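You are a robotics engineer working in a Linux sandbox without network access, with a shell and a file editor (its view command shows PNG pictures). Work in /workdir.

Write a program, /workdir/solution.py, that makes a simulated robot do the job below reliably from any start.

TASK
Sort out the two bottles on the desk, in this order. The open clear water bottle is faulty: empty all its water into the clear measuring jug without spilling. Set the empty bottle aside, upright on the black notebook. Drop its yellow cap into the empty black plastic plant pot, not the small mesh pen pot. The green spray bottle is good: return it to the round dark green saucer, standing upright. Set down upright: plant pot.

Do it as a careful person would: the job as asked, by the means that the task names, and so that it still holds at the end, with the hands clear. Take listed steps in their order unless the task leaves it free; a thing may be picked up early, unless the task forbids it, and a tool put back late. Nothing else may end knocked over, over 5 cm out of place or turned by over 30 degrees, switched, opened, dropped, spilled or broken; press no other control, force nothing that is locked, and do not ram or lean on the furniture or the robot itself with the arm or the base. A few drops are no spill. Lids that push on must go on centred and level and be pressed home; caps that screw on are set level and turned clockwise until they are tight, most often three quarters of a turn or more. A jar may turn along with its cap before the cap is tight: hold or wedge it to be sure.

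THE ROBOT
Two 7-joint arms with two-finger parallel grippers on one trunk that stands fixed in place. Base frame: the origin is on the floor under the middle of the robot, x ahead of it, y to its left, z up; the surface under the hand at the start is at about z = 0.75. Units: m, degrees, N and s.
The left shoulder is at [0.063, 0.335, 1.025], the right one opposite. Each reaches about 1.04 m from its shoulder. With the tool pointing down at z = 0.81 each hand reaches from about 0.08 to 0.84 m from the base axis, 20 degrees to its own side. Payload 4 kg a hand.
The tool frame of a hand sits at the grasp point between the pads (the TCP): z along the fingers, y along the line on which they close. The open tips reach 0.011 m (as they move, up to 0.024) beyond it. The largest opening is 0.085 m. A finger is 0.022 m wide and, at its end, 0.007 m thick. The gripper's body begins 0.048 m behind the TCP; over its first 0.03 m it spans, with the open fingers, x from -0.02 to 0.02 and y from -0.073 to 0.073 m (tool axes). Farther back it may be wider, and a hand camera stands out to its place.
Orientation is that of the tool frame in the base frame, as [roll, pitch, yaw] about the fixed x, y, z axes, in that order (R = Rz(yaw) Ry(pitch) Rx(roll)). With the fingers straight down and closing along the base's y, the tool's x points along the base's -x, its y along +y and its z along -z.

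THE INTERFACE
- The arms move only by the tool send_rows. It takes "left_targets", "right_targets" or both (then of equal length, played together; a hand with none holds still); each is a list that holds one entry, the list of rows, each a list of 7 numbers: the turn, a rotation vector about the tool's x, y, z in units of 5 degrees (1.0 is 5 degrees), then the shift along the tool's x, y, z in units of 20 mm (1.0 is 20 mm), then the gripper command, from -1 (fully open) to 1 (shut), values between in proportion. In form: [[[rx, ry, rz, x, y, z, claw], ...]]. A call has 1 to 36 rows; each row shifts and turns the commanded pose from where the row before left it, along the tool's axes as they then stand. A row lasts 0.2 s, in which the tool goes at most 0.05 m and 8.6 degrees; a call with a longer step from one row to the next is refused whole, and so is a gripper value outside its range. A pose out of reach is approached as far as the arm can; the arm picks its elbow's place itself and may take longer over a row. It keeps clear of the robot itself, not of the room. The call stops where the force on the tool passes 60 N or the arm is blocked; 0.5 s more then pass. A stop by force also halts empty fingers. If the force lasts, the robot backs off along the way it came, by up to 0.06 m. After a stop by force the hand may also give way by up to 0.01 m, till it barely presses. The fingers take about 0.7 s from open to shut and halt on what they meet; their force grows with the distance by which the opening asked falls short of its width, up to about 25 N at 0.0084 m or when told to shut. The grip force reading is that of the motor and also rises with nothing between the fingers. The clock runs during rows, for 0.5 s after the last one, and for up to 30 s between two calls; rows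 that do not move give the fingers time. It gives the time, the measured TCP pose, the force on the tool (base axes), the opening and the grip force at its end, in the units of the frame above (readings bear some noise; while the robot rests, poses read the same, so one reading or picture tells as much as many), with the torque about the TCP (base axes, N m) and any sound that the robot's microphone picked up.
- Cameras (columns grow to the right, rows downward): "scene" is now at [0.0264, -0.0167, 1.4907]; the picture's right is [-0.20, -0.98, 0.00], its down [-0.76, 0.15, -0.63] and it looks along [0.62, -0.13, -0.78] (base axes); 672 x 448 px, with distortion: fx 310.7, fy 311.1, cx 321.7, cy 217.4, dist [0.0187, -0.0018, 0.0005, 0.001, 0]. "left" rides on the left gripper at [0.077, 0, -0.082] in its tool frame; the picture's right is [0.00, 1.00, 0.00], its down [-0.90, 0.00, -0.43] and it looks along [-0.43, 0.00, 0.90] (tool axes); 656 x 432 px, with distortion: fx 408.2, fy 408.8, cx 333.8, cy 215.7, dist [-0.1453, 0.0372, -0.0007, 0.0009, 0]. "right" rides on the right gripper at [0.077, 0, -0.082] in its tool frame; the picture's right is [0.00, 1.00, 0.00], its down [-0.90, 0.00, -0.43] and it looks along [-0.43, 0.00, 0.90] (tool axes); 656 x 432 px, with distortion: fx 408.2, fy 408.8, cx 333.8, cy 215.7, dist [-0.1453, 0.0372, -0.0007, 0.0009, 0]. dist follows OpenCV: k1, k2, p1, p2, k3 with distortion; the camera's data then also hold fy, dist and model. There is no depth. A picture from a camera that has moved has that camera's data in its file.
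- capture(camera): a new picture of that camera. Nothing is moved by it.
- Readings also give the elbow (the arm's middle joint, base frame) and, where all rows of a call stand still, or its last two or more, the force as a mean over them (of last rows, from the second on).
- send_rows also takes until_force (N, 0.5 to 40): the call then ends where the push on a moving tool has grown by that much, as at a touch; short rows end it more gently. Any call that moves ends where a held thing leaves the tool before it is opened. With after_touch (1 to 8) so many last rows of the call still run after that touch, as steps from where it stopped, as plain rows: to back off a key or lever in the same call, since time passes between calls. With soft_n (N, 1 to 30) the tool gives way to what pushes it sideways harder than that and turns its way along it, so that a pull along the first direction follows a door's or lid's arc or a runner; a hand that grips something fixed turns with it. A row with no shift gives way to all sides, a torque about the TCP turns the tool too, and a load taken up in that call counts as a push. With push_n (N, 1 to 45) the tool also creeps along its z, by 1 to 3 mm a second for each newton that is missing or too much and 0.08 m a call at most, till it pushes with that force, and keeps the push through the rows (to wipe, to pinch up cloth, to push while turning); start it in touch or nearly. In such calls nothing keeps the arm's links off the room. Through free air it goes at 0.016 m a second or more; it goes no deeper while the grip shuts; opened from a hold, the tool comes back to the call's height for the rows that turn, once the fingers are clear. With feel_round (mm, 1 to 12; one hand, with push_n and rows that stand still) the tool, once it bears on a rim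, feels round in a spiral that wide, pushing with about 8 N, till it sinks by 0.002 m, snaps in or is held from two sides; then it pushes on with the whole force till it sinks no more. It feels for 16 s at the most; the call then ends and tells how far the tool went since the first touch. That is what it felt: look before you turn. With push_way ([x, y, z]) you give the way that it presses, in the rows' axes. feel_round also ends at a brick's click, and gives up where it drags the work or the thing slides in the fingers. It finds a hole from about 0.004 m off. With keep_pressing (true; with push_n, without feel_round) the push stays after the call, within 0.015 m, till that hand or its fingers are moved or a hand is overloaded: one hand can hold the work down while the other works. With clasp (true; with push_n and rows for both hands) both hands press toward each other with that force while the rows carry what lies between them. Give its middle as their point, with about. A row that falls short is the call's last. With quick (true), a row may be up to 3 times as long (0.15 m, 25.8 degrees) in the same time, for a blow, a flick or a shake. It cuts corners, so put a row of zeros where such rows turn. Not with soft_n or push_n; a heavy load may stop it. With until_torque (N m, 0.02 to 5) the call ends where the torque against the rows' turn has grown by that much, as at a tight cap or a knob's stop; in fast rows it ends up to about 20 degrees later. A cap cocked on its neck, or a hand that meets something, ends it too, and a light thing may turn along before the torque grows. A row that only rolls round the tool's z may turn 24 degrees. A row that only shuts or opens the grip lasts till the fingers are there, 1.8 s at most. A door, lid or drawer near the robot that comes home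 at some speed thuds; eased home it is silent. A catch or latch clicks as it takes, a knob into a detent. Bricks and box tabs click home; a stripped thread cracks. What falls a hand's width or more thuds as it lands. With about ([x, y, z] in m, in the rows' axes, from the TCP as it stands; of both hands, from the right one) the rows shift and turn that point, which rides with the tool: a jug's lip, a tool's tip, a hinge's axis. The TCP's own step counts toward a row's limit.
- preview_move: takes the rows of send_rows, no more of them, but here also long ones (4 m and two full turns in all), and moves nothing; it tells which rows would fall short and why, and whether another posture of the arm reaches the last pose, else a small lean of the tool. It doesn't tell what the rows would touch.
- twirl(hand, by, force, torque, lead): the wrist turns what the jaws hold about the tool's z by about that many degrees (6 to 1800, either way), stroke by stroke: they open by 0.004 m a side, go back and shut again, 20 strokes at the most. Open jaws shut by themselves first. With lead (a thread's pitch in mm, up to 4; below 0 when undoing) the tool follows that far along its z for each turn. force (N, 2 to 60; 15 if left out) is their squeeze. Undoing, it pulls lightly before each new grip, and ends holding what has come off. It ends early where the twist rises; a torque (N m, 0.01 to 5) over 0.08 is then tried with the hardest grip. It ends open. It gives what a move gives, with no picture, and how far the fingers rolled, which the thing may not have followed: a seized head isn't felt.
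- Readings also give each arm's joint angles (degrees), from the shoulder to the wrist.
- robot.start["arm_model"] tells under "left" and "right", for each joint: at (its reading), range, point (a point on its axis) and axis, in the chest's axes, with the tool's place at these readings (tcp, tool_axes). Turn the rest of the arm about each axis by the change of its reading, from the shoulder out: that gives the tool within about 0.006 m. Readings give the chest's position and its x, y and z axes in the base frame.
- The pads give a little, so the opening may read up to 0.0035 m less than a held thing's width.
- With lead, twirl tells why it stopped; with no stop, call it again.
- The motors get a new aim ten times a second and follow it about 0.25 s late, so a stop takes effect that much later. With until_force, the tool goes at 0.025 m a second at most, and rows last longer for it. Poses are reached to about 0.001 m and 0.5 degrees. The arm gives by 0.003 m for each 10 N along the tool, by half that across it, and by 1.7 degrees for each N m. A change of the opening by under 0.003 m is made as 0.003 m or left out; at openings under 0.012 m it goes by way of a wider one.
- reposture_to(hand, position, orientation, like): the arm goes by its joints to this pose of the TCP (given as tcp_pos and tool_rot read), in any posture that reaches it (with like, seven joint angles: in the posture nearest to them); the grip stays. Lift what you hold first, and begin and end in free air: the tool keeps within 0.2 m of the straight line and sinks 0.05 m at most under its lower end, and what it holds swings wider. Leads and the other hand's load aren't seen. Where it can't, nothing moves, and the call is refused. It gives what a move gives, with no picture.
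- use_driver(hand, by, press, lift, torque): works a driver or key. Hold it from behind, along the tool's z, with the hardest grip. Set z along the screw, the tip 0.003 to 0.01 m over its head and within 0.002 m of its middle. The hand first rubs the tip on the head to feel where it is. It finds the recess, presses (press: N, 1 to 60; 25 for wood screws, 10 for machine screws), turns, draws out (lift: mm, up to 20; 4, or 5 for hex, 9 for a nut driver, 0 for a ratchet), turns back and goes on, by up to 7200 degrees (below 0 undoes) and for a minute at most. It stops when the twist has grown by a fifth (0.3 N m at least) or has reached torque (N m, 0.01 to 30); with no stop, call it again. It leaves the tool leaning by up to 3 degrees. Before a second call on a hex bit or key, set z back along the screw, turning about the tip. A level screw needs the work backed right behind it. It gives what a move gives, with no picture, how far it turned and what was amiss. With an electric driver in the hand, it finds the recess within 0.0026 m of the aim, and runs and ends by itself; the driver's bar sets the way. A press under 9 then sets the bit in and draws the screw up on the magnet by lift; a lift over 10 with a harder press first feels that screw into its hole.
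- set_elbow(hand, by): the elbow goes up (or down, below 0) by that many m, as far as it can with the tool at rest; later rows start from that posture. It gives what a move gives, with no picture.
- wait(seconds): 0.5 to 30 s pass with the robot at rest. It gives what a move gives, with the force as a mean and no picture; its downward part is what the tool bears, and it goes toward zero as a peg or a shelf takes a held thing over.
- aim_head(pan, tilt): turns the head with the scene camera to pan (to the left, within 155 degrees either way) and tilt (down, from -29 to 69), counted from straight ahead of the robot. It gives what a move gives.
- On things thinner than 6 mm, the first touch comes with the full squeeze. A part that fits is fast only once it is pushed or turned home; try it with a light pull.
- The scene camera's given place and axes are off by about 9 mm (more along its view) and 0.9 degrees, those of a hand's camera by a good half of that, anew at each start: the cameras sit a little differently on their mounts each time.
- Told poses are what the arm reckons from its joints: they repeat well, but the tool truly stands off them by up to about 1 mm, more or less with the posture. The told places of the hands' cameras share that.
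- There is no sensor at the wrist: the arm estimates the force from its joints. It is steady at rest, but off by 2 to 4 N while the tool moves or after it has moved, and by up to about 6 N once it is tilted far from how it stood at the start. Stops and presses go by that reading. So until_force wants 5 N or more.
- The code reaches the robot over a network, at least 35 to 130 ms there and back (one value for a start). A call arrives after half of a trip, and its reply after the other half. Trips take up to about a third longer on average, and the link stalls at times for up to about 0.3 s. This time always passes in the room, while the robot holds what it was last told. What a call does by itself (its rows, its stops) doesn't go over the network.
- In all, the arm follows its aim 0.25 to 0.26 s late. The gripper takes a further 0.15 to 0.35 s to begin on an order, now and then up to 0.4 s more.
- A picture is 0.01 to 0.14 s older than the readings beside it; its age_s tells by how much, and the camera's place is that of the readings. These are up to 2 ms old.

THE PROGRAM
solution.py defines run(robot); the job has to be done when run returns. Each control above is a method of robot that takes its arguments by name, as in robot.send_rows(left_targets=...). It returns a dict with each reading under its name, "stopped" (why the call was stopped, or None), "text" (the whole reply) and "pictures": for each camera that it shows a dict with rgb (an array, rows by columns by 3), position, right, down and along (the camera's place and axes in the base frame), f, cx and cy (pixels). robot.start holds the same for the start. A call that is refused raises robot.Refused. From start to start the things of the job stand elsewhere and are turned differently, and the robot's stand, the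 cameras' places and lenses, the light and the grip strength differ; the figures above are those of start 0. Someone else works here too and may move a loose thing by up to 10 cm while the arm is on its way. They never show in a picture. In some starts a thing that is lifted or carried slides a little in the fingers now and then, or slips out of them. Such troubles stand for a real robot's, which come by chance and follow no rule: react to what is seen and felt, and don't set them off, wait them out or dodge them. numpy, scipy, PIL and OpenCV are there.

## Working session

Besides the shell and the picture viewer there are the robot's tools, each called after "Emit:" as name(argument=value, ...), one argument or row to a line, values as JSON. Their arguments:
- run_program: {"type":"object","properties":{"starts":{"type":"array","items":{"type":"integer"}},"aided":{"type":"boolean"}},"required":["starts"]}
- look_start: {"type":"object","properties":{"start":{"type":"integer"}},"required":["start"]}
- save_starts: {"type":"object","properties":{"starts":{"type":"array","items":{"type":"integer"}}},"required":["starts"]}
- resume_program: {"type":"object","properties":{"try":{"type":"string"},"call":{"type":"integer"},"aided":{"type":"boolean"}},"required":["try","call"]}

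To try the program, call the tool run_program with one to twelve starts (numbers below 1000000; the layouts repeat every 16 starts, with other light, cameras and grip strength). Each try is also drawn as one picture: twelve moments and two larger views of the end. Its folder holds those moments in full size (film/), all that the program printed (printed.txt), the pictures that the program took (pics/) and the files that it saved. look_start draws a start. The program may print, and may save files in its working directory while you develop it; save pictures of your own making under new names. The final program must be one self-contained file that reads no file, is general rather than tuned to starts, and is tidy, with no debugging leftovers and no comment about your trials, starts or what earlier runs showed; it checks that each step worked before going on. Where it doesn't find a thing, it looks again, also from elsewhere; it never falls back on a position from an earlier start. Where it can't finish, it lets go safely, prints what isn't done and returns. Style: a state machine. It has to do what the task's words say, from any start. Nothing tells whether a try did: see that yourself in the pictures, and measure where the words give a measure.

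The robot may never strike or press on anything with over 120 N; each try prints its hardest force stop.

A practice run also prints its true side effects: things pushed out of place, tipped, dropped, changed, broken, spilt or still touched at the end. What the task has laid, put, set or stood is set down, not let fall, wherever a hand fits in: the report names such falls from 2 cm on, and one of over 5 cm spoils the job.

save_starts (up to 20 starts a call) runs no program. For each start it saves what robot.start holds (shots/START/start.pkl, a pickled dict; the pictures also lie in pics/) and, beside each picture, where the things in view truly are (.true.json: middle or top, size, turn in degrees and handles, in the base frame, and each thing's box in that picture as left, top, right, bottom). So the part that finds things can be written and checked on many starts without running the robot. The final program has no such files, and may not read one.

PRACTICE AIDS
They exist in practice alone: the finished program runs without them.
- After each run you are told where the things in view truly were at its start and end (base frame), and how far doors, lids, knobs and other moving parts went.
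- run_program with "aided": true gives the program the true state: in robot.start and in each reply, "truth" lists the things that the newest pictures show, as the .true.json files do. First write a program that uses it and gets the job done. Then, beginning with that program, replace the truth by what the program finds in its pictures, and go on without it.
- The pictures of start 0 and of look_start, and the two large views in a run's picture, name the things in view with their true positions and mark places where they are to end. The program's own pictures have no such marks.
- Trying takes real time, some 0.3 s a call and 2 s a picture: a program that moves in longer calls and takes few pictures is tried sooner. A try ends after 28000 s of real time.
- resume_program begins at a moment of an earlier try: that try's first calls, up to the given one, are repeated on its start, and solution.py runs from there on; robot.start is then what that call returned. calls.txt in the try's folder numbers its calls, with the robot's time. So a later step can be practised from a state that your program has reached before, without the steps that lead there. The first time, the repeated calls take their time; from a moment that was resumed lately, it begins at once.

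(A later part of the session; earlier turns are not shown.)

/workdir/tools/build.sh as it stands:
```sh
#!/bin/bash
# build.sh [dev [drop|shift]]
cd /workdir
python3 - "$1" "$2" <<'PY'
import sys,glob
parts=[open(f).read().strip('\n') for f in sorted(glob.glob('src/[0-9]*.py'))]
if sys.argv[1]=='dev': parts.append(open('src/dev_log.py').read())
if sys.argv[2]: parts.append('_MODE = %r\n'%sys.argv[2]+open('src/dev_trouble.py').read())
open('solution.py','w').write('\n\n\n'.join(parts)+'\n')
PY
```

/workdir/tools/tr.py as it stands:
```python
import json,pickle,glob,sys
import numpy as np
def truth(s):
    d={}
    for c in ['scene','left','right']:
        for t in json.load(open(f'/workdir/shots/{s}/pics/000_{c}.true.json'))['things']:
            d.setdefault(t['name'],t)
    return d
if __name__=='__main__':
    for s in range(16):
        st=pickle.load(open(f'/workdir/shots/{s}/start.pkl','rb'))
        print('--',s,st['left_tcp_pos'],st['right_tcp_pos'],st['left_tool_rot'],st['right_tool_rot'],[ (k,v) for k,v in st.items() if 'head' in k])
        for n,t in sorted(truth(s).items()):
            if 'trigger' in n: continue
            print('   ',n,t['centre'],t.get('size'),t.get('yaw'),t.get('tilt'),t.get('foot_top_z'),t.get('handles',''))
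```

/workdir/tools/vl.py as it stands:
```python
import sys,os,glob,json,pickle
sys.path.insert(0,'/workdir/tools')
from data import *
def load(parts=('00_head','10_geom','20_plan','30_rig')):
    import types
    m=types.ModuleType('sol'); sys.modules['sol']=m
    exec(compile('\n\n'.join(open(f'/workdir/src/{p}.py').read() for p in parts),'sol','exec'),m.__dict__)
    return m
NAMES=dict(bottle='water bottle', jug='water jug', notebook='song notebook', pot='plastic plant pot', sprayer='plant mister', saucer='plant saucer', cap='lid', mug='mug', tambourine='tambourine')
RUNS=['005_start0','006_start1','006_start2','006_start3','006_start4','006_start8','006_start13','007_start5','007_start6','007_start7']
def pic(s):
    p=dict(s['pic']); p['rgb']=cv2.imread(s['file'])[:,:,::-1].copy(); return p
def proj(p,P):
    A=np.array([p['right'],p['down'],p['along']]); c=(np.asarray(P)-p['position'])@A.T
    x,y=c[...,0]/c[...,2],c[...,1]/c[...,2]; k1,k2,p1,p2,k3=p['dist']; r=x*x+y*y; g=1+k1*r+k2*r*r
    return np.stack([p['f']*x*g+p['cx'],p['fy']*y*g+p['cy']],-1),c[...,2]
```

```bash
cd /workdir && export OMP_NUM_THREADS=1 && sed -i "s#open(f'/workdir/src/{p}.py')#open(os.environ.get('SRC','/workdir/src')+f'/{p}.py')#" tools/vl.py && R="025_start138 006_start1 006_start4 006_start13 007_start5 007_start7"; SRC=/workdir/old/src_026 python3 tools/ev.py $R | grep -v cal > /tmp/before.txt; python3 tools/ev.py $R | grep -v cal > /tmp/after.txt; paste -d'\n' /tmp/before.txt /tmp/after.txt; python3 tools/fake.py none 0 5 9 12
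```

```text
   pot +0,-1 1.02 | note +0,+0 0.98 y+0 | sauc +2,+0 1.08 | mug ? 0.64 | tamb ? 0.87 | spra +1,+3 0.83 y+3 | bott +1,+0 0.75 | jug +2,+0 0.74 | memo ? 1.07 | cap +0,-2 0.84 9.3s
   pot +0,-1 1.02 | note +0,+0 0.98 y+0 | sauc +2,+0 1.08 | mug ? 0.64 | tamb ? 0.87 | spra +2,+3 0.83 y+4 | bott +1,+0 0.76 | jug +2,+0 0.74 | memo ? 1.07 | cap +0,-3 0.84 8.2s
   pot +0,+0 0.92 | note +4,+0 0.74 y-1 | sauc -3,+2 0.86 | mug ? 0.75 | tamb ? 0.86 | spra -2,+0 0.75 y+3 | bott -1,+0 0.74/0.42 | jug +0,+5 0.75 | memo ? 1.01 | cap -2,-2 0.88 10.4s
   pot +0,+0 0.92 | note +4,+0 0.73 y-1 | sauc +0,+4 0.89 | mug ? 0.73 | tamb ? 0.87 | spra -3,+0 0.76 y+3 | bott +0,+0 0.77 | jug +0,+4 0.76 | memo ? 1.01 | cap -2,-1 0.90 8.6s
   pot +0,+0 0.90 | note -3,+3 0.98 y+0 | sauc +1,+0 1.07 | mug ? 0.75 | tamb ? 0.91 | spra +0,+4 0.71 y+0 | bott +1,+0 0.76 | jug +1,+2 0.73 | memo ? 0.95 | cap -1,+0 1.04 9.0s
   pot +0,+0 0.90 | note -3,+3 0.98 y+0 | sauc +1,+0 1.07 | mug ? 0.75 | tamb ? 0.91 | spra +0,+4 0.71 y+0 | bott +1,+0 0.76 | jug +1,+2 0.73 | memo ? 0.95 | cap -2,+0 1.04 8.4s
   pot +0,+0 1.02 | note +1,+0 0.95 y+0 | sauc +0,+0 1.12 | mug ? 0.74 | tamb ? 0.85 | spra -5,+1 0.79 y+0 | bott +1,+0 0.74/0.36 | jug +1,+0 0.79 | memo ? 1.09 | cap +0,-2 0.88 9.3s
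   pot +0,+0 1.02 | note +2,+0 0.95 y+0 | sauc +0,+0 1.11 | mug ? 0.73 | tamb ? 0.87 | spra -2,+1 0.79 y-2 | bott +2,+0 0.75/0.35 | jug +1,+0 0.80 | memo ? 1.09 | cap +0,-2 0.88 9.0s
   pot +0,+1 1.02 | note +2,+0 0.98 y+0 | sauc -2,+2 0.85 | mug ? 0.68 | tamb ? 1.01 | spra -2,+0 0.78 y+0 | bott -1,+0 0.73/0.42 | jug +0,+0 0.82 | memo ? 1.07 | cap +0,+0 0.91 9.8s
   pot +0,+1 1.02 | note +2,+0 0.98 y+0 | sauc -2,+2 0.86 | mug ? 0.67 | tamb ? 1.01 | spra -2,+0 0.78 y+0 | bott -1,+0 0.73/0.42 | jug +0,+0 0.82 | memo ? 1.05 | cap +0,+0 0.91 9.2s
   pot +1,+2 0.97 | note +0,+0 0.95 y+0 | sauc +0,+0 1.07 | mug ? 0.71 | tamb ? 0.90 | spra -2,+1 0.74 y-2 | bott +0,+2 0.66/0.38 | jug +0,+3 0.55 | memo ? 1.08 | cap +2,-1 0.86 9.4s
   pot +1,+2 0.97 | note +0,+0 0.95 y+0 | sauc +0,+0 1.07 | mug ? 0.70 | tamb ? 0.90 | spra -2,+1 0.74 y-1 | bott +0,+2 0.66/0.39 | jug +1,+3 0.55 | memo ? 1.08 | cap +2,-1 0.86 9.2s
0 t163 cpu10 bot (-115,25) (-150,0) 0.82 | cap (-45,78) -80 1.00 | spr (0,0,70,False) 75 1.00
5 t154 cpu9 bot (-50,25) (-60,180) 0.91 | cap (105,90) 80 1.00 | spr (0,0,90,False) 105 1.00
9 t151 cpu9 bot (-60,25) (-90,0) 0.96 | cap (-45,90) -60 1.00 | spr (0,180,50,True) -75 1.00
12 t147 cpu8 bot (-50,25) (-120,180) 0.91 | cap (-30,90) -60 1.00 | spr (0,180,50,True) -60 1.00
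```

```bash
cd /workdir && export OMP_NUM_THREADS=1 && python3 tools/check.py 027 171:pot=0.576,0.231; ls -la view/check_*.jpg
```

```text
12
-rw-r--r-- 1 agent agent 229246 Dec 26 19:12 view/check_0.jpg
-rw-r--r-- 1 agent agent 250198 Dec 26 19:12 view/check_1.jpg
-rw-r--r-- 1 agent agent 226274 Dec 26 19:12 view/check_2.jpg
-rw-r--r-- 1 agent agent 410051 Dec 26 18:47 view/check_all.jpg
```

View /workdir/view/check_0.jpg

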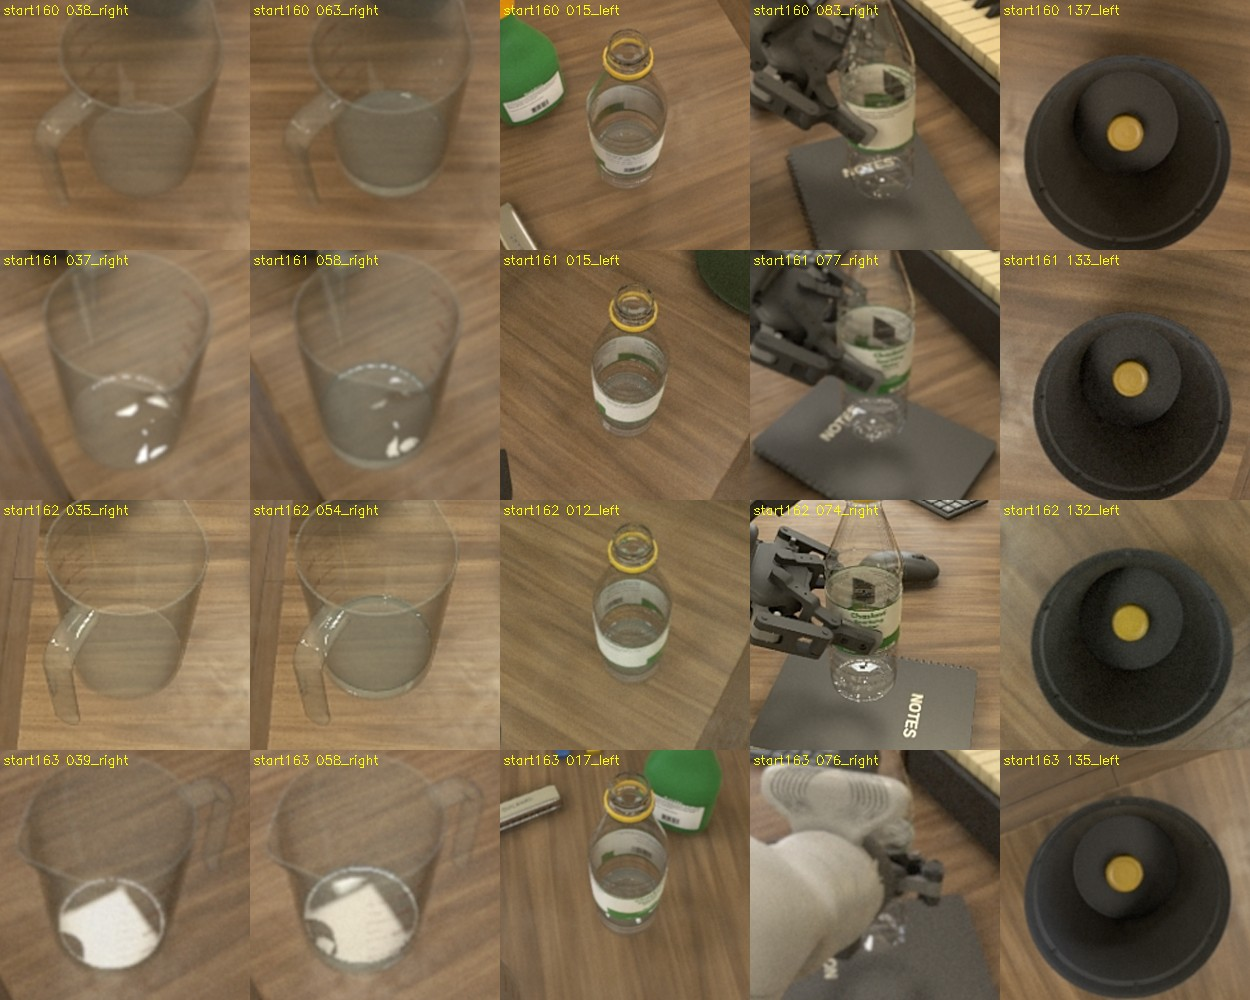

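View /workdir/view/check_1.jpg

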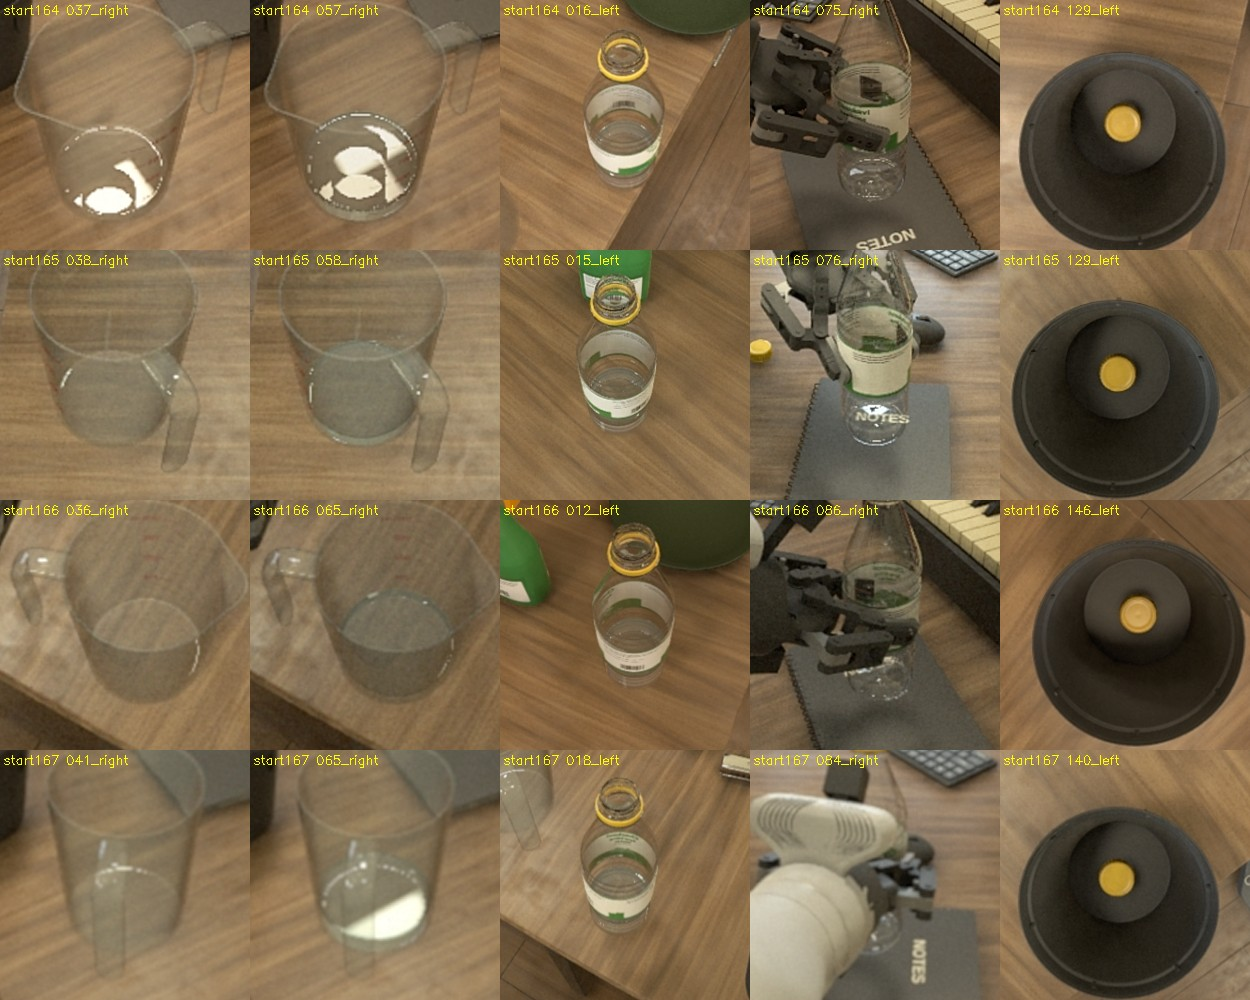

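View /workdir/view/check_2.jpg

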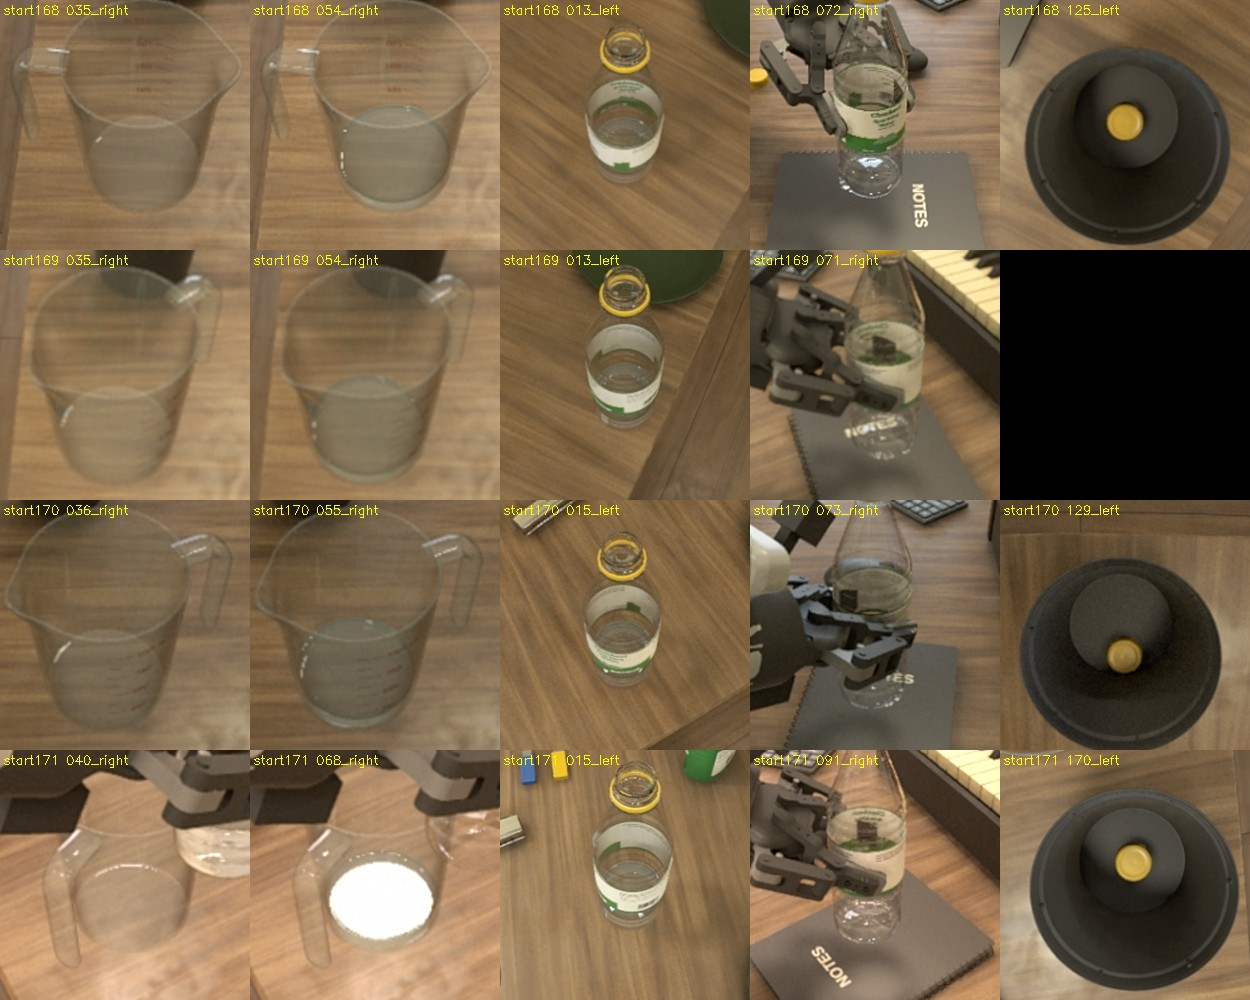

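```bash
cd /workdir && tools/build.sh && python3 -c "import ast;ast.parse(open('solution.py').read())" && cp solution.py old/solution_028.py && cp -r src old/src_028 && wc -l solution.py
```

```text
1591 solution.py
```

Emit:
run_program(
  starts=[172,173,174,175,176,177,178,179,180,181,182,183],
)

```text
start 172: the program ran to its end; ended at 293 s after 176 calls; force stops 0; side effects: none; picture: runs/028_start172/film.png
truly, at the start (base frame, m): water bottle middle [0.658, -0.256, 0.856], turned -135.0 degrees; water jug middle [0.603, 0.044, 0.822], turned -121.0 degrees; song notebook middle [0.823, 0.196, 0.756], turned 7.0 degrees; lid middle [0.62, 0.37, 0.756], turned -90.0 degrees; plastic plant pot middle [0.503, 0.273, 0.81], turned -6.0 degrees; plant mister middle [0.862, -0.476, 0.862], turned -157.0 degrees; plant saucer middle [0.538, -0.564, 0.76], turned 168.0 degrees
truly, at the end (base frame, m): water bottle middle [0.82, 0.207, 0.869], turned -105.0 degrees; water jug middle [0.603, 0.044, 0.822], turned -121.0 degrees; song notebook middle [0.823, 0.196, 0.756], turned 7.0 degrees; lid middle [0.503, 0.273, 0.76], turned -90.0 degrees; plastic plant pot middle [0.503, 0.273, 0.81], turned -6.0 degrees; plant mister middle [0.546, -0.555, 0.867], turned -150.0 degrees; plant saucer middle [0.538, -0.564, 0.76], turned 168.0 degrees; plant mister trigger middle [0.573, -0.54, 0.935], turned to -0.0 degrees (shut 0.0, open 20.0)
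truly, parts that move: plant mister trigger turns from 0 (shut) to 20 (open) degrees: -0 at the start, -0 to -0 on the way, -0 at the end; b five piano key turns from 0 (shut) to 2 (open) degrees: -0 at the start, -0 to -0 on the way, -0 at the end; c six piano key turns from 0 (shut) to 2 (open) degrees: -0 at the start, -0 to -0 on the way, -0 at the end; a five piano key turns from 0 (shut) to 2 (open) degrees: -0 at the start, -0 to -0 on the way, -0 at the end; d six piano key turns from 0 (shut) to 2 (open) degrees: -0 at the start, -0 to -0 on the way, -0 at the end; e six piano key turns from 0 (shut) to 2 (open) degrees: -0 at the start, -0 to -0 on the way, -0 at the end; f six piano key turns from 0 (shut) to 2 (open) degrees: -0 at the start, -0 to -0 on the way, -0 at the end; g six piano key turns from 0 (shut) to 2 (open) degrees: -0 at the start, -0 to -0 on the way, -0 at the end
take_sprayer: the right hand was stopped: stopped in row 7 (right hand): the held thing left the tool; the commanded pose is now the measured one

start 173: the program ran to its end; ended at 243 s after 151 calls; force stops 0; side effects: none; picture: runs/028_start173/film.png
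truly, at the start (base frame, m): water bottle middle [0.426, -0.038, 0.856], turned -119.0 degrees; water jug middle [0.536, 0.122, 0.822], turned -62.0 degrees; song notebook middle [0.734, 0.329, 0.756], turned -5.0 degrees; lid middle [0.57, 0.47, 0.756], turned -90.0 degrees; plastic plant pot middle [0.442, 0.421, 0.81], turned 171.0 degrees; plant mister middle [0.724, -0.336, 0.862], turned -22.0 degrees; plant saucer middle [0.525, -0.237, 0.76], turned -110.0 degrees
truly, at the end (base frame, m): water bottle middle [0.737, 0.333, 0.869], turned -93.0 degrees; water jug middle [0.536, 0.122, 0.822], turned -62.0 degrees; song notebook middle [0.734, 0.329, 0.756], turned -5.0 degrees; lid middle [0.438, 0.42, 0.76], turned -125.0 degrees; plastic plant pot middle [0.442, 0.421, 0.81], turned 171.0 degrees; plant mister middle [0.521, -0.227, 0.867], turned -45.0 degrees; plant saucer middle [0.525, -0.237, 0.76], turned -110.0 degrees; plant mister trigger middle [0.5, -0.206, 0.935], turned to -0.0 degrees (shut 0.0, open 20.0); tambourine middle [0.755, -0.541, 0.774], turned -90.0 degrees; computer mouse middle [0.75, 0.5, 0.769], turned -82.0 degrees
truly, parts that move: plant mister trigger turns from 0 (shut) to 20 (open) degrees: -0 at the start, -0 to -0 on the way, -0 at the end; alt key slides from 0 (shut) to 2 (open) mm: -0 at the start, -0 to -0 on the way, -0 at the end; function key slides from 0 (shut) to 2 (open) mm: -0 at the start, -0 to -0 on the way, -0 at the end; control key slides from 0 (shut) to 2 (open) mm: -0 at the start, -0 to -0 on the way, -0 at the end; space key slides from 0 (shut) to 2 (open) mm: -0 at the start, -0 to -0 on the way, -0 at the end; left shift key slides from 0 (shut) to 2 (open) mm: -0 at the start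, -0 to -0 on the way, -0 at the end; caps lock key slides from 0 (shut) to 2 (open) mm: -0 at the start, -0 to -0 on the way, -0 at the end; left arrow key slides from 0 (shut) to 2 (open) mm: -0 at the start, -0 to -0 on the way, -0 at the end

start 174: the program ran to its end; ended at 264 s after 161 calls; force stops 0; side effects: none; picture: runs/028_start174/film.png
truly, at the start (base frame, m): water bottle middle [0.471, -0.332, 0.856], turned 76.0 degrees; water jug middle [0.507, -0.019, 0.822], turned 146.0 degrees; song notebook middle [0.74, 0.205, 0.756], turned 10.0 degrees; lid middle [0.57, 0.37, 0.756], turned -90.0 degrees; plastic plant pot middle [0.444, 0.309, 0.81], turned -93.0 degrees; plant mister middle [0.814, -0.325, 0.862], turned 135.0 degrees; plant saucer middle [0.482, -0.568, 0.76], turned -12.0 degrees
truly, at the end (base frame, m): water bottle middle [0.732, 0.209, 0.869], turned 150.0 degrees; water jug middle [0.507, -0.019, 0.822], turned 146.0 degrees; song notebook middle [0.74, 0.205, 0.756], turned 10.0 degrees; lid middle [0.443, 0.308, 0.76], turned -122.0 degrees; plastic plant pot middle [0.444, 0.309, 0.81], turned -93.0 degrees; plant mister middle [0.48, -0.572, 0.867], turned 90.0 degrees; plant saucer middle [0.482, -0.568, 0.76], turned -12.0 degrees; plant mister trigger middle [0.48, -0.602, 0.935], turned to -0.0 degrees (shut 0.0, open 20.0)
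truly, parts that move: plant mister trigger turns from 0 (shut) to 20 (open) degrees: -0 at the start, -0 to -0 on the way, -0 at the end; g three piano key turns from 0 (shut) to 2 (open) degrees: -0 at the start, -0 to -0 on the way, -0 at the end; f three piano key turns from 0 (shut) to 2 (open) degrees: -0 at the start, -0 to -0 on the way, -0 at the end; a three piano key turns from 0 (shut) to 2 (open) degrees: -0 at the start, -0 to -0 on the way, -0 at the end; e three piano key turns from 0 (shut) to 2 (open) degrees: -0 at the start, -0 to -0 on the way, -0 at the end; d three piano key turns from 0 (shut) to 2 (open) degrees: -0 at the start, -0 to -0 on the way, -0 at the end; b three piano key turns from 0 (shut) to 2 (open) degrees: -0 at the start, -0 to -0 on the way, -0 at the end; c four piano key turns from 0 (shut) to 2 (open) degrees: -0 at the start, -0 to -0 on the way, -0 at the end

start 175: the program ran to its end; ended at 277 s after 160 calls; force stops 0; side effects: none; picture: runs/028_start175/film.png
truly, at the start (base frame, m): water bottle middle [0.607, -0.075, 0.856], turned -146.0 degrees; water jug middle [0.611, 0.093, 0.822], turned 104.0 degrees; song notebook middle [0.81, 0.23, 0.756], turned -10.0 degrees; lid middle [0.62, 0.42, 0.756], turned -90.0 degrees; plastic plant pot middle [0.517, 0.279, 0.81], turned -172.0 degrees; plant mister middle [0.823, -0.38, 0.862], turned -165.0 degrees; plant saucer middle [0.572, -0.298, 0.76], turned 88.0 degrees
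truly, at the end (base frame, m): water bottle middle [0.808, 0.239, 0.869], turned -170.0 degrees; water jug middle [0.611, 0.093, 0.822], turned 104.0 degrees; song notebook middle [0.81, 0.23, 0.756], turned -10.0 degrees; lid middle [0.517, 0.279, 0.76], turned -101.0 degrees; plastic plant pot middle [0.517, 0.279, 0.81], turned -172.0 degrees; plant mister middle [0.576, -0.295, 0.867], turned -150.0 degrees; plant saucer middle [0.572, -0.298, 0.76], turned 88.0 degrees; plant mister trigger middle [0.603, -0.28, 0.935], turned to -0.0 degrees (shut 0.0, open 20.0)
truly, parts that move: b three piano key turns from 0 (shut) to 2 (open) degrees: -0 at the start, -0 to -0 on the way, -0 at the end; c four piano key turns from 0 (shut) to 2 (open) degrees: -0 at the start, -0 to -0 on the way, -0 at the end; d four piano key turns from 0 (shut) to 2 (open) degrees: -0 at the start, -0 to -0 on the way, -0 at the end; a three piano key turns from 0 (shut) to 2 (open) degrees: -0 at the start, -0 to -0 on the way, -0 at the end; e four piano key turns from 0 (shut) to 2 (open) degrees: -0 at the start, -0 to -0 on the way, -0 at the end; g three piano key turns from 0 (shut) to 2 (open) degrees: -0 at the start, -0 to -0 on the way, -0 at the end; f four piano key turns from 0 (shut) to 2 (open) degrees: -0 at the start, -0 to -0 on the way, -0 at the end; f three piano key turns from 0 (shut) to 2 (open) degrees: -0 at the start, -0 to -0 on the way, -0 at the end

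start 176: the program ran to its end; ended at 292 s after 167 calls; force stops 0; side effects: none; picture: runs/028_start176/film.png
truly, at the start (base frame, m): water bottle middle [0.576, -0.103, 0.856], turned 54.0 degrees; water jug middle [0.526, 0.12, 0.822], turned -134.0 degrees; song notebook middle [0.76, 0.28, 0.756], turned -10.0 degrees; lid middle [0.57, 0.47, 0.756], turned -90.0 degrees; plastic plant pot middle [0.554, 0.331, 0.81], turned 122.0 degrees; plant mister middle [0.643, -0.216, 0.862], turned 16.0 degrees; plant saucer middle [0.48, -0.55, 0.76], turned -94.0 degrees
truly, at the end (base frame, m): water bottle middle [0.769, 0.283, 0.869], turned 108.0 degrees; water jug middle [0.526, 0.12, 0.822], turned -134.0 degrees; song notebook middle [0.76, 0.28, 0.756], turned -10.0 degrees; lid middle [0.55, 0.34, 0.76], turned -129.0 degrees; plastic plant pot middle [0.554, 0.331, 0.81], turned 122.0 degrees; plant mister middle [0.468, -0.547, 0.867], turned 0.0 degrees; plant saucer middle [0.48, -0.55, 0.76], turned -94.0 degrees; plant mister trigger middle [0.437, -0.547, 0.935], turned to -0.0 degrees (shut 0.0, open 20.0); computer mouse middle [0.75, 0.5, 0.769], turned -82.0 degrees
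truly, parts that move: plant mister trigger turns from 0 (shut) to 20 (open) degrees: -0 at the start, -0 to -0 on the way, -0 at the end; f five piano key turns from 0 (shut) to 2 (open) degrees: -0 at the start, -0 to -0 on the way, -0 at the end; e five piano key turns from 0 (shut) to 2 (open) degrees: -0 at the start, -0 to -0 on the way, -0 at the end; d five piano key turns from 0 (shut) to 2 (open) degrees: -0 at the start, -0 to -0 on the way, -0 at the end; g five piano key turns from 0 (shut) to 2 (open) degrees: -0 at the start, -0 to -0 on the way, -0 at the end; a five piano key turns from 0 (shut) to 2 (open) degrees: -0 at the start, -0 to -0 on the way, -0 at the end; b five piano key turns from 0 (shut) to 2 (open) degrees: -0 at the start, -0 to -0 on the way, -0 at the end; c six piano key turns from 0 (shut) to 2 (open) degrees: -0 at the start, -0 to -0 on the way, -0 at the end

start 177: the program ran to its end; ended at 255 s after 151 calls; force stops 0; side effects: none; picture: runs/028_start177/film.png
truly, at the start (base frame, m): water bottle middle [0.554, -0.264, 0.856], turned -17.0 degrees; water jug middle [0.5, 0.084, 0.822], turned 83.0 degrees; song notebook middle [0.777, 0.307, 0.756], turned 26.0 degrees; lid middle [0.62, 0.47, 0.756], turned -90.0 degrees; plastic plant pot middle [0.553, 0.314, 0.81], turned -148.0 degrees; plant mister middle [0.808, -0.217, 0.862], turned -157.0 degrees; plant saucer middle [0.522, -0.545, 0.76], turned -101.0 degrees
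truly, at the end (base frame, m): water bottle middle [0.781, 0.316, 0.869], turned -7.0 degrees; water jug middle [0.5, 0.084, 0.822], turned 83.0 degrees; song notebook middle [0.777, 0.307, 0.756], turned 26.0 degrees; lid middle [0.554, 0.313, 0.76], turned -128.0 degrees; plastic plant pot middle [0.553, 0.314, 0.81], turned -148.0 degrees; plant mister middle [0.531, -0.537, 0.867], turned -165.0 degrees; plant saucer middle [0.522, -0.545, 0.76], turned -101.0 degrees; plant mister trigger middle [0.56, -0.53, 0.935], turned to -0.0 degrees (shut 0.0, open 20.0)
truly, parts that move: plant mister trigger turns from 0 (shut) to 20 (open) degrees: -0 at the start, -0 to -0 on the way, -0 at the end; g four piano key turns from 0 (shut) to 2 (open) degrees: -0 at the start, -0 to -0 on the way, -0 at the end; f four piano key turns from 0 (shut) to 2 (open) degrees: -0 at the start, -0 to -0 on the way, -0 at the end; a four piano key turns from 0 (shut) to 2 (open) degrees: -0 at the start, -0 to -0 on the way, -0 at the end; e four piano key turns from 0 (shut) to 2 (open) degrees: -0 at the start, -0 to -0 on the way, -0 at the end; f three piano key turns from 0 (shut) to 2 (open) degrees: -0 at the start, -0 to -0 on the way, -0 at the end; g three piano key turns from 0 (shut) to 2 (open) degrees: -0 at the start, -0 to -0 on the way, -0 at the end; e three piano key turns from 0 (shut) to 2 (open) degrees: -0 at the start, -0 to -0 on the way, -0 at the end

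start 178: the program ran to its end; ended at 253 s after 156 calls; force stops 0; side effects: none; picture: runs/028_start178/film.png
truly, at the start (base frame, m): water bottle middle [0.532, -0.213, 0.856], turned -56.0 degrees; water jug middle [0.512, 0.091, 0.822], turned -119.0 degrees; song notebook middle [0.758, 0.217, 0.756], turned -103.0 degrees; lid middle [0.62, 0.42, 0.756], turned -90.0 degrees; plastic plant pot middle [0.496, 0.329, 0.81], turned -128.0 degrees; plant mister middle [0.727, -0.414, 0.862], turned -141.0 degrees; plant saucer middle [0.522, -0.594, 0.76], turned -111.0 degrees; plant mister trigger middle [0.75, -0.394, 0.93], turned to -0.0 degrees (shut 0.0, open 20.0)
truly, at the end (base frame, m): water bottle middle [0.756, 0.216, 0.869], turned -55.0 degrees; water jug middle [0.512, 0.091, 0.822], turned -119.0 degrees; song notebook middle [0.758, 0.217, 0.756], turned -103.0 degrees; lid middle [0.494, 0.33, 0.76], turned -121.0 degrees; plastic plant pot middle [0.496, 0.329, 0.81], turned -128.0 degrees; plant mister middle [0.526, -0.584, 0.867], turned -136.0 degrees; plant saucer middle [0.522, -0.594, 0.76], turned -111.0 degrees; plant mister trigger middle [0.548, -0.562, 0.935], turned to -0.0 degrees (shut 0.0, open 20.0)
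truly, parts that move: plant mister trigger turns from 0 (shut) to 20 (open) degrees: -0 at the start, -0 to -0 on the way, -0 at the end; a three piano key turns from 0 (shut) to 2 (open) degrees: -0 at the start, -0 to -0 on the way, -0 at the end; g three piano key turns from 0 (shut) to 2 (open) degrees: -0 at the start, -0 to -0 on the way, -0 at the end; b three piano key turns from 0 (shut) to 2 (open) degrees: -0 at the start, -0 to -0 on the way, -0 at the end; c four piano key turns from 0 (shut) to 2 (open) degrees: -0 at the start, -0 to -0 on the way, -0 at the end; f three piano key turns from 0 (shut) to 2 (open) degrees: -0 at the start, -0 to -0 on the way, -0 at the end; d four piano key turns from 0 (shut) to 2 (open) degrees: -0 at the start, -0 to -0 on the way, -0 at the end; e three piano key turns from 0 (shut) to 2 (open) degrees: -0 at the start, -0 to -0 on the way, -0 at the end

start 179: the program ran to its end; ended at 305 s after 192 calls; force stops 0; side effects: none; picture: runs/028_start179/film.png
truly, at the start (base frame, m): water bottle middle [0.659, -0.204, 0.856], turned -64.0 degrees; water jug middle [0.595, -0.038, 0.822], turned -5.0 degrees; song notebook middle [0.824, 0.277, 0.756], turned 68.0 degrees; lid middle [0.67, 0.42, 0.756], turned -90.0 degrees; plastic plant pot middle [0.544, 0.293, 0.81], turned 16.0 degrees; plant mister middle [0.764, -0.29, 0.862], turned 57.0 degrees; plant saucer middle [0.562, -0.444, 0.76], turned -179.0 degrees; plant mister trigger middle [0.748, -0.316, 0.93], turned to -0.0 degrees (shut 0.0, open 20.0)
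truly, at the end (base frame, m): water bottle middle [0.824, 0.284, 0.869], turned -15.0 degrees; water jug middle [0.595, -0.038, 0.822], turned -5.0 degrees; song notebook middle [0.824, 0.277, 0.756], turned 68.0 degrees; lid middle [0.543, 0.293, 0.76], turned -118.0 degrees; plastic plant pot middle [0.544, 0.293, 0.81], turned 16.0 degrees; plant mister middle [0.555, -0.449, 0.867], turned 60.0 degrees; plant saucer middle [0.562, -0.444, 0.76], turned -179.0 degrees; plant mister trigger middle [0.54, -0.475, 0.935], turned to -0.0 degrees (shut 0.0, open 20.0)
truly, parts that move: plant mister trigger turns from 0 (shut) to 20 (open) degrees: -0 at the start, -0 to -0 on the way, -0 at the end; f six piano key turns from 0 (shut) to 2 (open) degrees: -0 at the start, -0 to -0 on the way, -0 at the end; e six piano key turns from 0 (shut) to 2 (open) degrees: -0 at the start, -0 to -0 on the way, -0 at the end; g six piano key turns from 0 (shut) to 2 (open) degrees: -0 at the start, -0 to -0 on the way, -0 at the end; d six piano key turns from 0 (shut) to 2 (open) degrees: -0 at the start, -0 to -0 on the way, -0 at the end; f three piano key turns from 0 (shut) to 2 (open) degrees: -0 at the start, -0 to -0 on the way, -0 at the end; e three piano key turns from 0 (shut) to 2 (open) degrees: -0 at the start, -0 to -0 on the way, -0 at the end; g three piano key turns from 0 (shut) to 2 (open) degrees: -0 at the start, -0 to -0 on the way, -0 at the end
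stand_bottle: the left hand was stopped: stopped in row 4 (left hand): the held thing left the tool; the commanded pose is now the measured one

start 180: the program ran to its end; ended at 259 s after 154 calls; force stops 0; side effects: none; picture: runs/028_start180/film.png
truly, at the start (base frame, m): water bottle middle [0.457, -0.07, 0.856], turned -90.0 degrees; water jug middle [0.573, 0.068, 0.822], turned -2.0 degrees; song notebook middle [0.784, 0.233, 0.756], turned 168.0 degrees; lid middle [0.62, 0.42, 0.756], turned -90.0 degrees; plastic plant pot middle [0.513, 0.241, 0.81], turned 20.0 degrees; plant mister middle [0.765, -0.253, 0.862], turned -176.0 degrees; plant saucer middle [0.507, -0.336, 0.76], turned -4.0 degrees
truly, at the end (base frame, m): water bottle middle [0.782, 0.239, 0.869], turned -89.0 degrees; water jug middle [0.573, 0.068, 0.822], turned -2.0 degrees; song notebook middle [0.784, 0.233, 0.756], turned 168.0 degrees; plastic plant pot middle [0.513, 0.241, 0.81], turned 20.0 degrees; plant mister middle [0.515, -0.335, 0.867], turned 165.0 degrees; plant saucer middle [0.507, -0.336, 0.76], turned -4.0 degrees; plant mister trigger middle [0.544, -0.343, 0.935], turned to -0.0 degrees (shut 0.0, open 20.0)
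truly, parts that move: plant mister trigger turns from 0 (shut) to 20 (open) degrees: -0 at the start, -0 to -0 on the way, -0 at the end; g three piano key turns from 0 (shut) to 2 (open) degrees: -0 at the start, -0 to -0 on the way, -0 at the end; a three piano key turns from 0 (shut) to 2 (open) degrees: -0 at the start, -0 to -0 on the way, -0 at the end; f three piano key turns from 0 (shut) to 2 (open) degrees: -0 at the start, -0 to -0 on the way, -0 at the end; b three piano key turns from 0 (shut) to 2 (open) degrees: -0 at the start, -0 to -0 on the way, -0 at the end; e three piano key turns from 0 (shut) to 2 (open) degrees: -0 at the start, -0 to -0 on the way, -0 at the end; c four piano key turns from 0 (shut) to 2 (open) degrees: -0 at the start, -0 to -0 on the way, -0 at the end; d three piano key turns from 0 (shut) to 2 (open) degrees: -0 at the start, -0 to -0 on the way, -0 at the end

start 181: the program ran to its end; ended at 265 s after 154 calls; force stops 0; side effects: none; picture: runs/028_start181/film.png
truly, at the start (base frame, m): water bottle middle [0.569, -0.227, 0.856], turned 141.0 degrees; water jug middle [0.493, 0.09, 0.822], turned -60.0 degrees; song notebook middle [0.714, 0.303, 0.756], turned -5.0 degrees; lid middle [0.57, 0.47, 0.756], turned -90.0 degrees; plastic plant pot middle [0.469, 0.356, 0.81], turned 108.0 degrees; plant mister middle [0.664, -0.346, 0.862], turned 35.0 degrees; plant saucer middle [0.499, -0.57, 0.76], turned 110.0 degrees; plant mister trigger middle [0.639, -0.364, 0.93], turned to -0.0 degrees (shut 0.0, open 20.0)
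truly, at the end (base frame, m): water bottle middle [0.718, 0.31, 0.869], turned 131.0 degrees; water jug middle [0.493, 0.09, 0.822], turned -60.0 degrees; song notebook middle [0.714, 0.303, 0.756], turned -5.0 degrees; lid middle [0.466, 0.358, 0.76], turned -123.0 degrees; plastic plant pot middle [0.469, 0.356, 0.81], turned 108.0 degrees; plant mister middle [0.485, -0.563, 0.867], turned 1.0 degrees; plant saucer middle [0.499, -0.57, 0.76], turned 110.0 degrees; plant mister trigger middle [0.454, -0.563, 0.935], turned to -0.0 degrees (shut 0.0, open 20.0)
truly, parts that move: plant mister trigger turns from 0 (shut) to 20 (open) degrees: -0 at the start, -0 to -0 on the way, -0 at the end; a four piano key turns from 0 (shut) to 2 (open) degrees: -0 at the start, -0 to -0 on the way, -0 at the end; b four piano key turns from 0 (shut) to 2 (open) degrees: -0 at the start, -0 to -0 on the way, -0 at the end; g four piano key turns from 0 (shut) to 2 (open) degrees: -0 at the start, -0 to -0 on the way, -0 at the end; c five piano key turns from 0 (shut) to 2 (open) degrees: -0 at the start, -0 to -0 on the way, -0 at the end; g six piano key turns from 0 (shut) to 2 (open) degrees: -0 at the start, -0 to -0 on the way, -0 at the end; f six piano key turns from 0 (shut) to 2 (open) degrees: -0 at the start, -0 to -0 on the way, -0 at the end; a six piano key turns from 0 (shut) to 2 (open) degrees: -0 at the start, -0 to -0 on the way, -0 at the end

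start 182: the program ran to its end; ended at 296 s after 164 calls; force stops 0; side effects: none; picture: runs/028_start182/film.png
truly, at the start (base frame, m): water bottle middle [0.598, -0.265, 0.856], turned 83.0 degrees; water jug middle [0.555, 0.136, 0.822], turned 109.0 degrees; song notebook middle [0.86, 0.28, 0.756], turned -10.0 degrees; plastic plant pot middle [0.54, 0.393, 0.81], turned -111.0 degrees; plant mister middle [0.752, -0.295, 0.862], turned 0.0 degrees; plant saucer middle [0.622, -0.476, 0.76], turned 106.0 degrees
truly, at the end (base frame, m): water bottle middle [0.863, 0.287, 0.869], turned 138.0 degrees; water jug middle [0.555, 0.136, 0.822], turned 109.0 degrees; song notebook middle [0.86, 0.28, 0.756], turned -10.0 degrees; lid middle [0.537, 0.391, 0.76], turned -140.0 degrees; plastic plant pot middle [0.54, 0.393, 0.81], turned -111.0 degrees; plant mister middle [0.616, -0.472, 0.867], turned 0.0 degrees; plant saucer middle [0.622, -0.476, 0.76], turned 106.0 degrees; plant mister trigger middle [0.585, -0.473, 0.935], turned to -0.0 degrees (shut 0.0, open 20.0)
truly, parts that move: plant mister trigger turns from 0 (shut) to 20 (open) degrees: -0 at the start, -0 to -0 on the way, -0 at the end; g three piano key turns from 0 (shut) to 2 (open) degrees: -0 at the start, -0 to -0 on the way, -0 at the end; a three piano key turns from 0 (shut) to 2 (open) degrees: -0 at the start, -0 to -0 on the way, -0 at the end; f three piano key turns from 0 (shut) to 2 (open) degrees: -0 at the start, -0 to -0 on the way, -0 at the end; b three piano key turns from 0 (shut) to 2 (open) degrees: -0 at the start, -0 to -0 on the way, -0 at the end; e three piano key turns from 0 (shut) to 2 (open) degrees: -0 at the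 start, -0 to -0 on the way, -0 at the end; c four piano key turns from 0 (shut) to 2 (open) degrees: -0 at the start, -0 to -0 on the way, -0 at the end; d three piano key turns from 0 (shut) to 2 (open) degrees: -0 at the start, -0 to -0 on the way, -0 at the end

start 183: the program ran to its end; ended at 282 s after 166 calls; force stops 0; side effects: none; picture: runs/028_start183/film.png
truly, at the start (base frame, m): water bottle middle [0.45, -0.033, 0.856], turned 114.0 degrees; water jug middle [0.503, 0.143, 0.822], turned -127.0 degrees; song notebook middle [0.732, 0.291, 0.756], turned -95.0 degrees; lid middle [0.57, 0.42, 0.756], turned -90.0 degrees; plastic plant pot middle [0.445, 0.331, 0.81], turned 93.0 degrees; plant mister middle [0.792, -0.315, 0.862], turned -24.0 degrees; plant saucer middle [0.478, -0.375, 0.76], turned -136.0 degrees
truly, at the end (base frame, m): water bottle middle [0.729, 0.294, 0.869], turned 144.0 degrees; water jug middle [0.503, 0.143, 0.822], turned -127.0 degrees; song notebook middle [0.732, 0.291, 0.756], turned -95.0 degrees; lid middle [0.446, 0.331, 0.76], turned -130.0 degrees; plastic plant pot middle [0.445, 0.331, 0.81], turned 93.0 degrees; plant mister middle [0.474, -0.365, 0.867], turned -60.0 degrees; plant saucer middle [0.478, -0.375, 0.76], turned -136.0 degrees; plant mister trigger middle [0.459, -0.339, 0.935], turned to -0.0 degrees (shut 0.0, open 20.0)
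truly, parts that move: plant mister trigger turns from 0 (shut) to 20 (open) degrees: -0 at the start, -0 to -0 on the way, -0 at the end; b two piano key turns from 0 (shut) to 2 (open) degrees: -0 at the start, -0 to -0 on the way, -0 at the end; c three piano key turns from 0 (shut) to 2 (open) degrees: -0 at the start, -0 to -0 on the way, -0 at the end; d three piano key turns from 0 (shut) to 2 (open) degrees: -0 at the start, -0 to -0 on the way, -0 at the end; a two piano key turns from 0 (shut) to 2 (open) degrees: -0 at the start, -0 to -0 on the way, -0 at the end; e three piano key turns from 0 (shut) to 2 (open) degrees: -0 at the start, -0 to -0 on the way, -0 at the end; f three piano key turns from 0 (shut) to 2 (open) degrees: -0 at the start, -0 to -0 on the way, -0 at the end; g two piano key turns from 0 (shut) to 2 (open) degrees: -0 at the start, -0 to -0 on the way, -0 at the end
```

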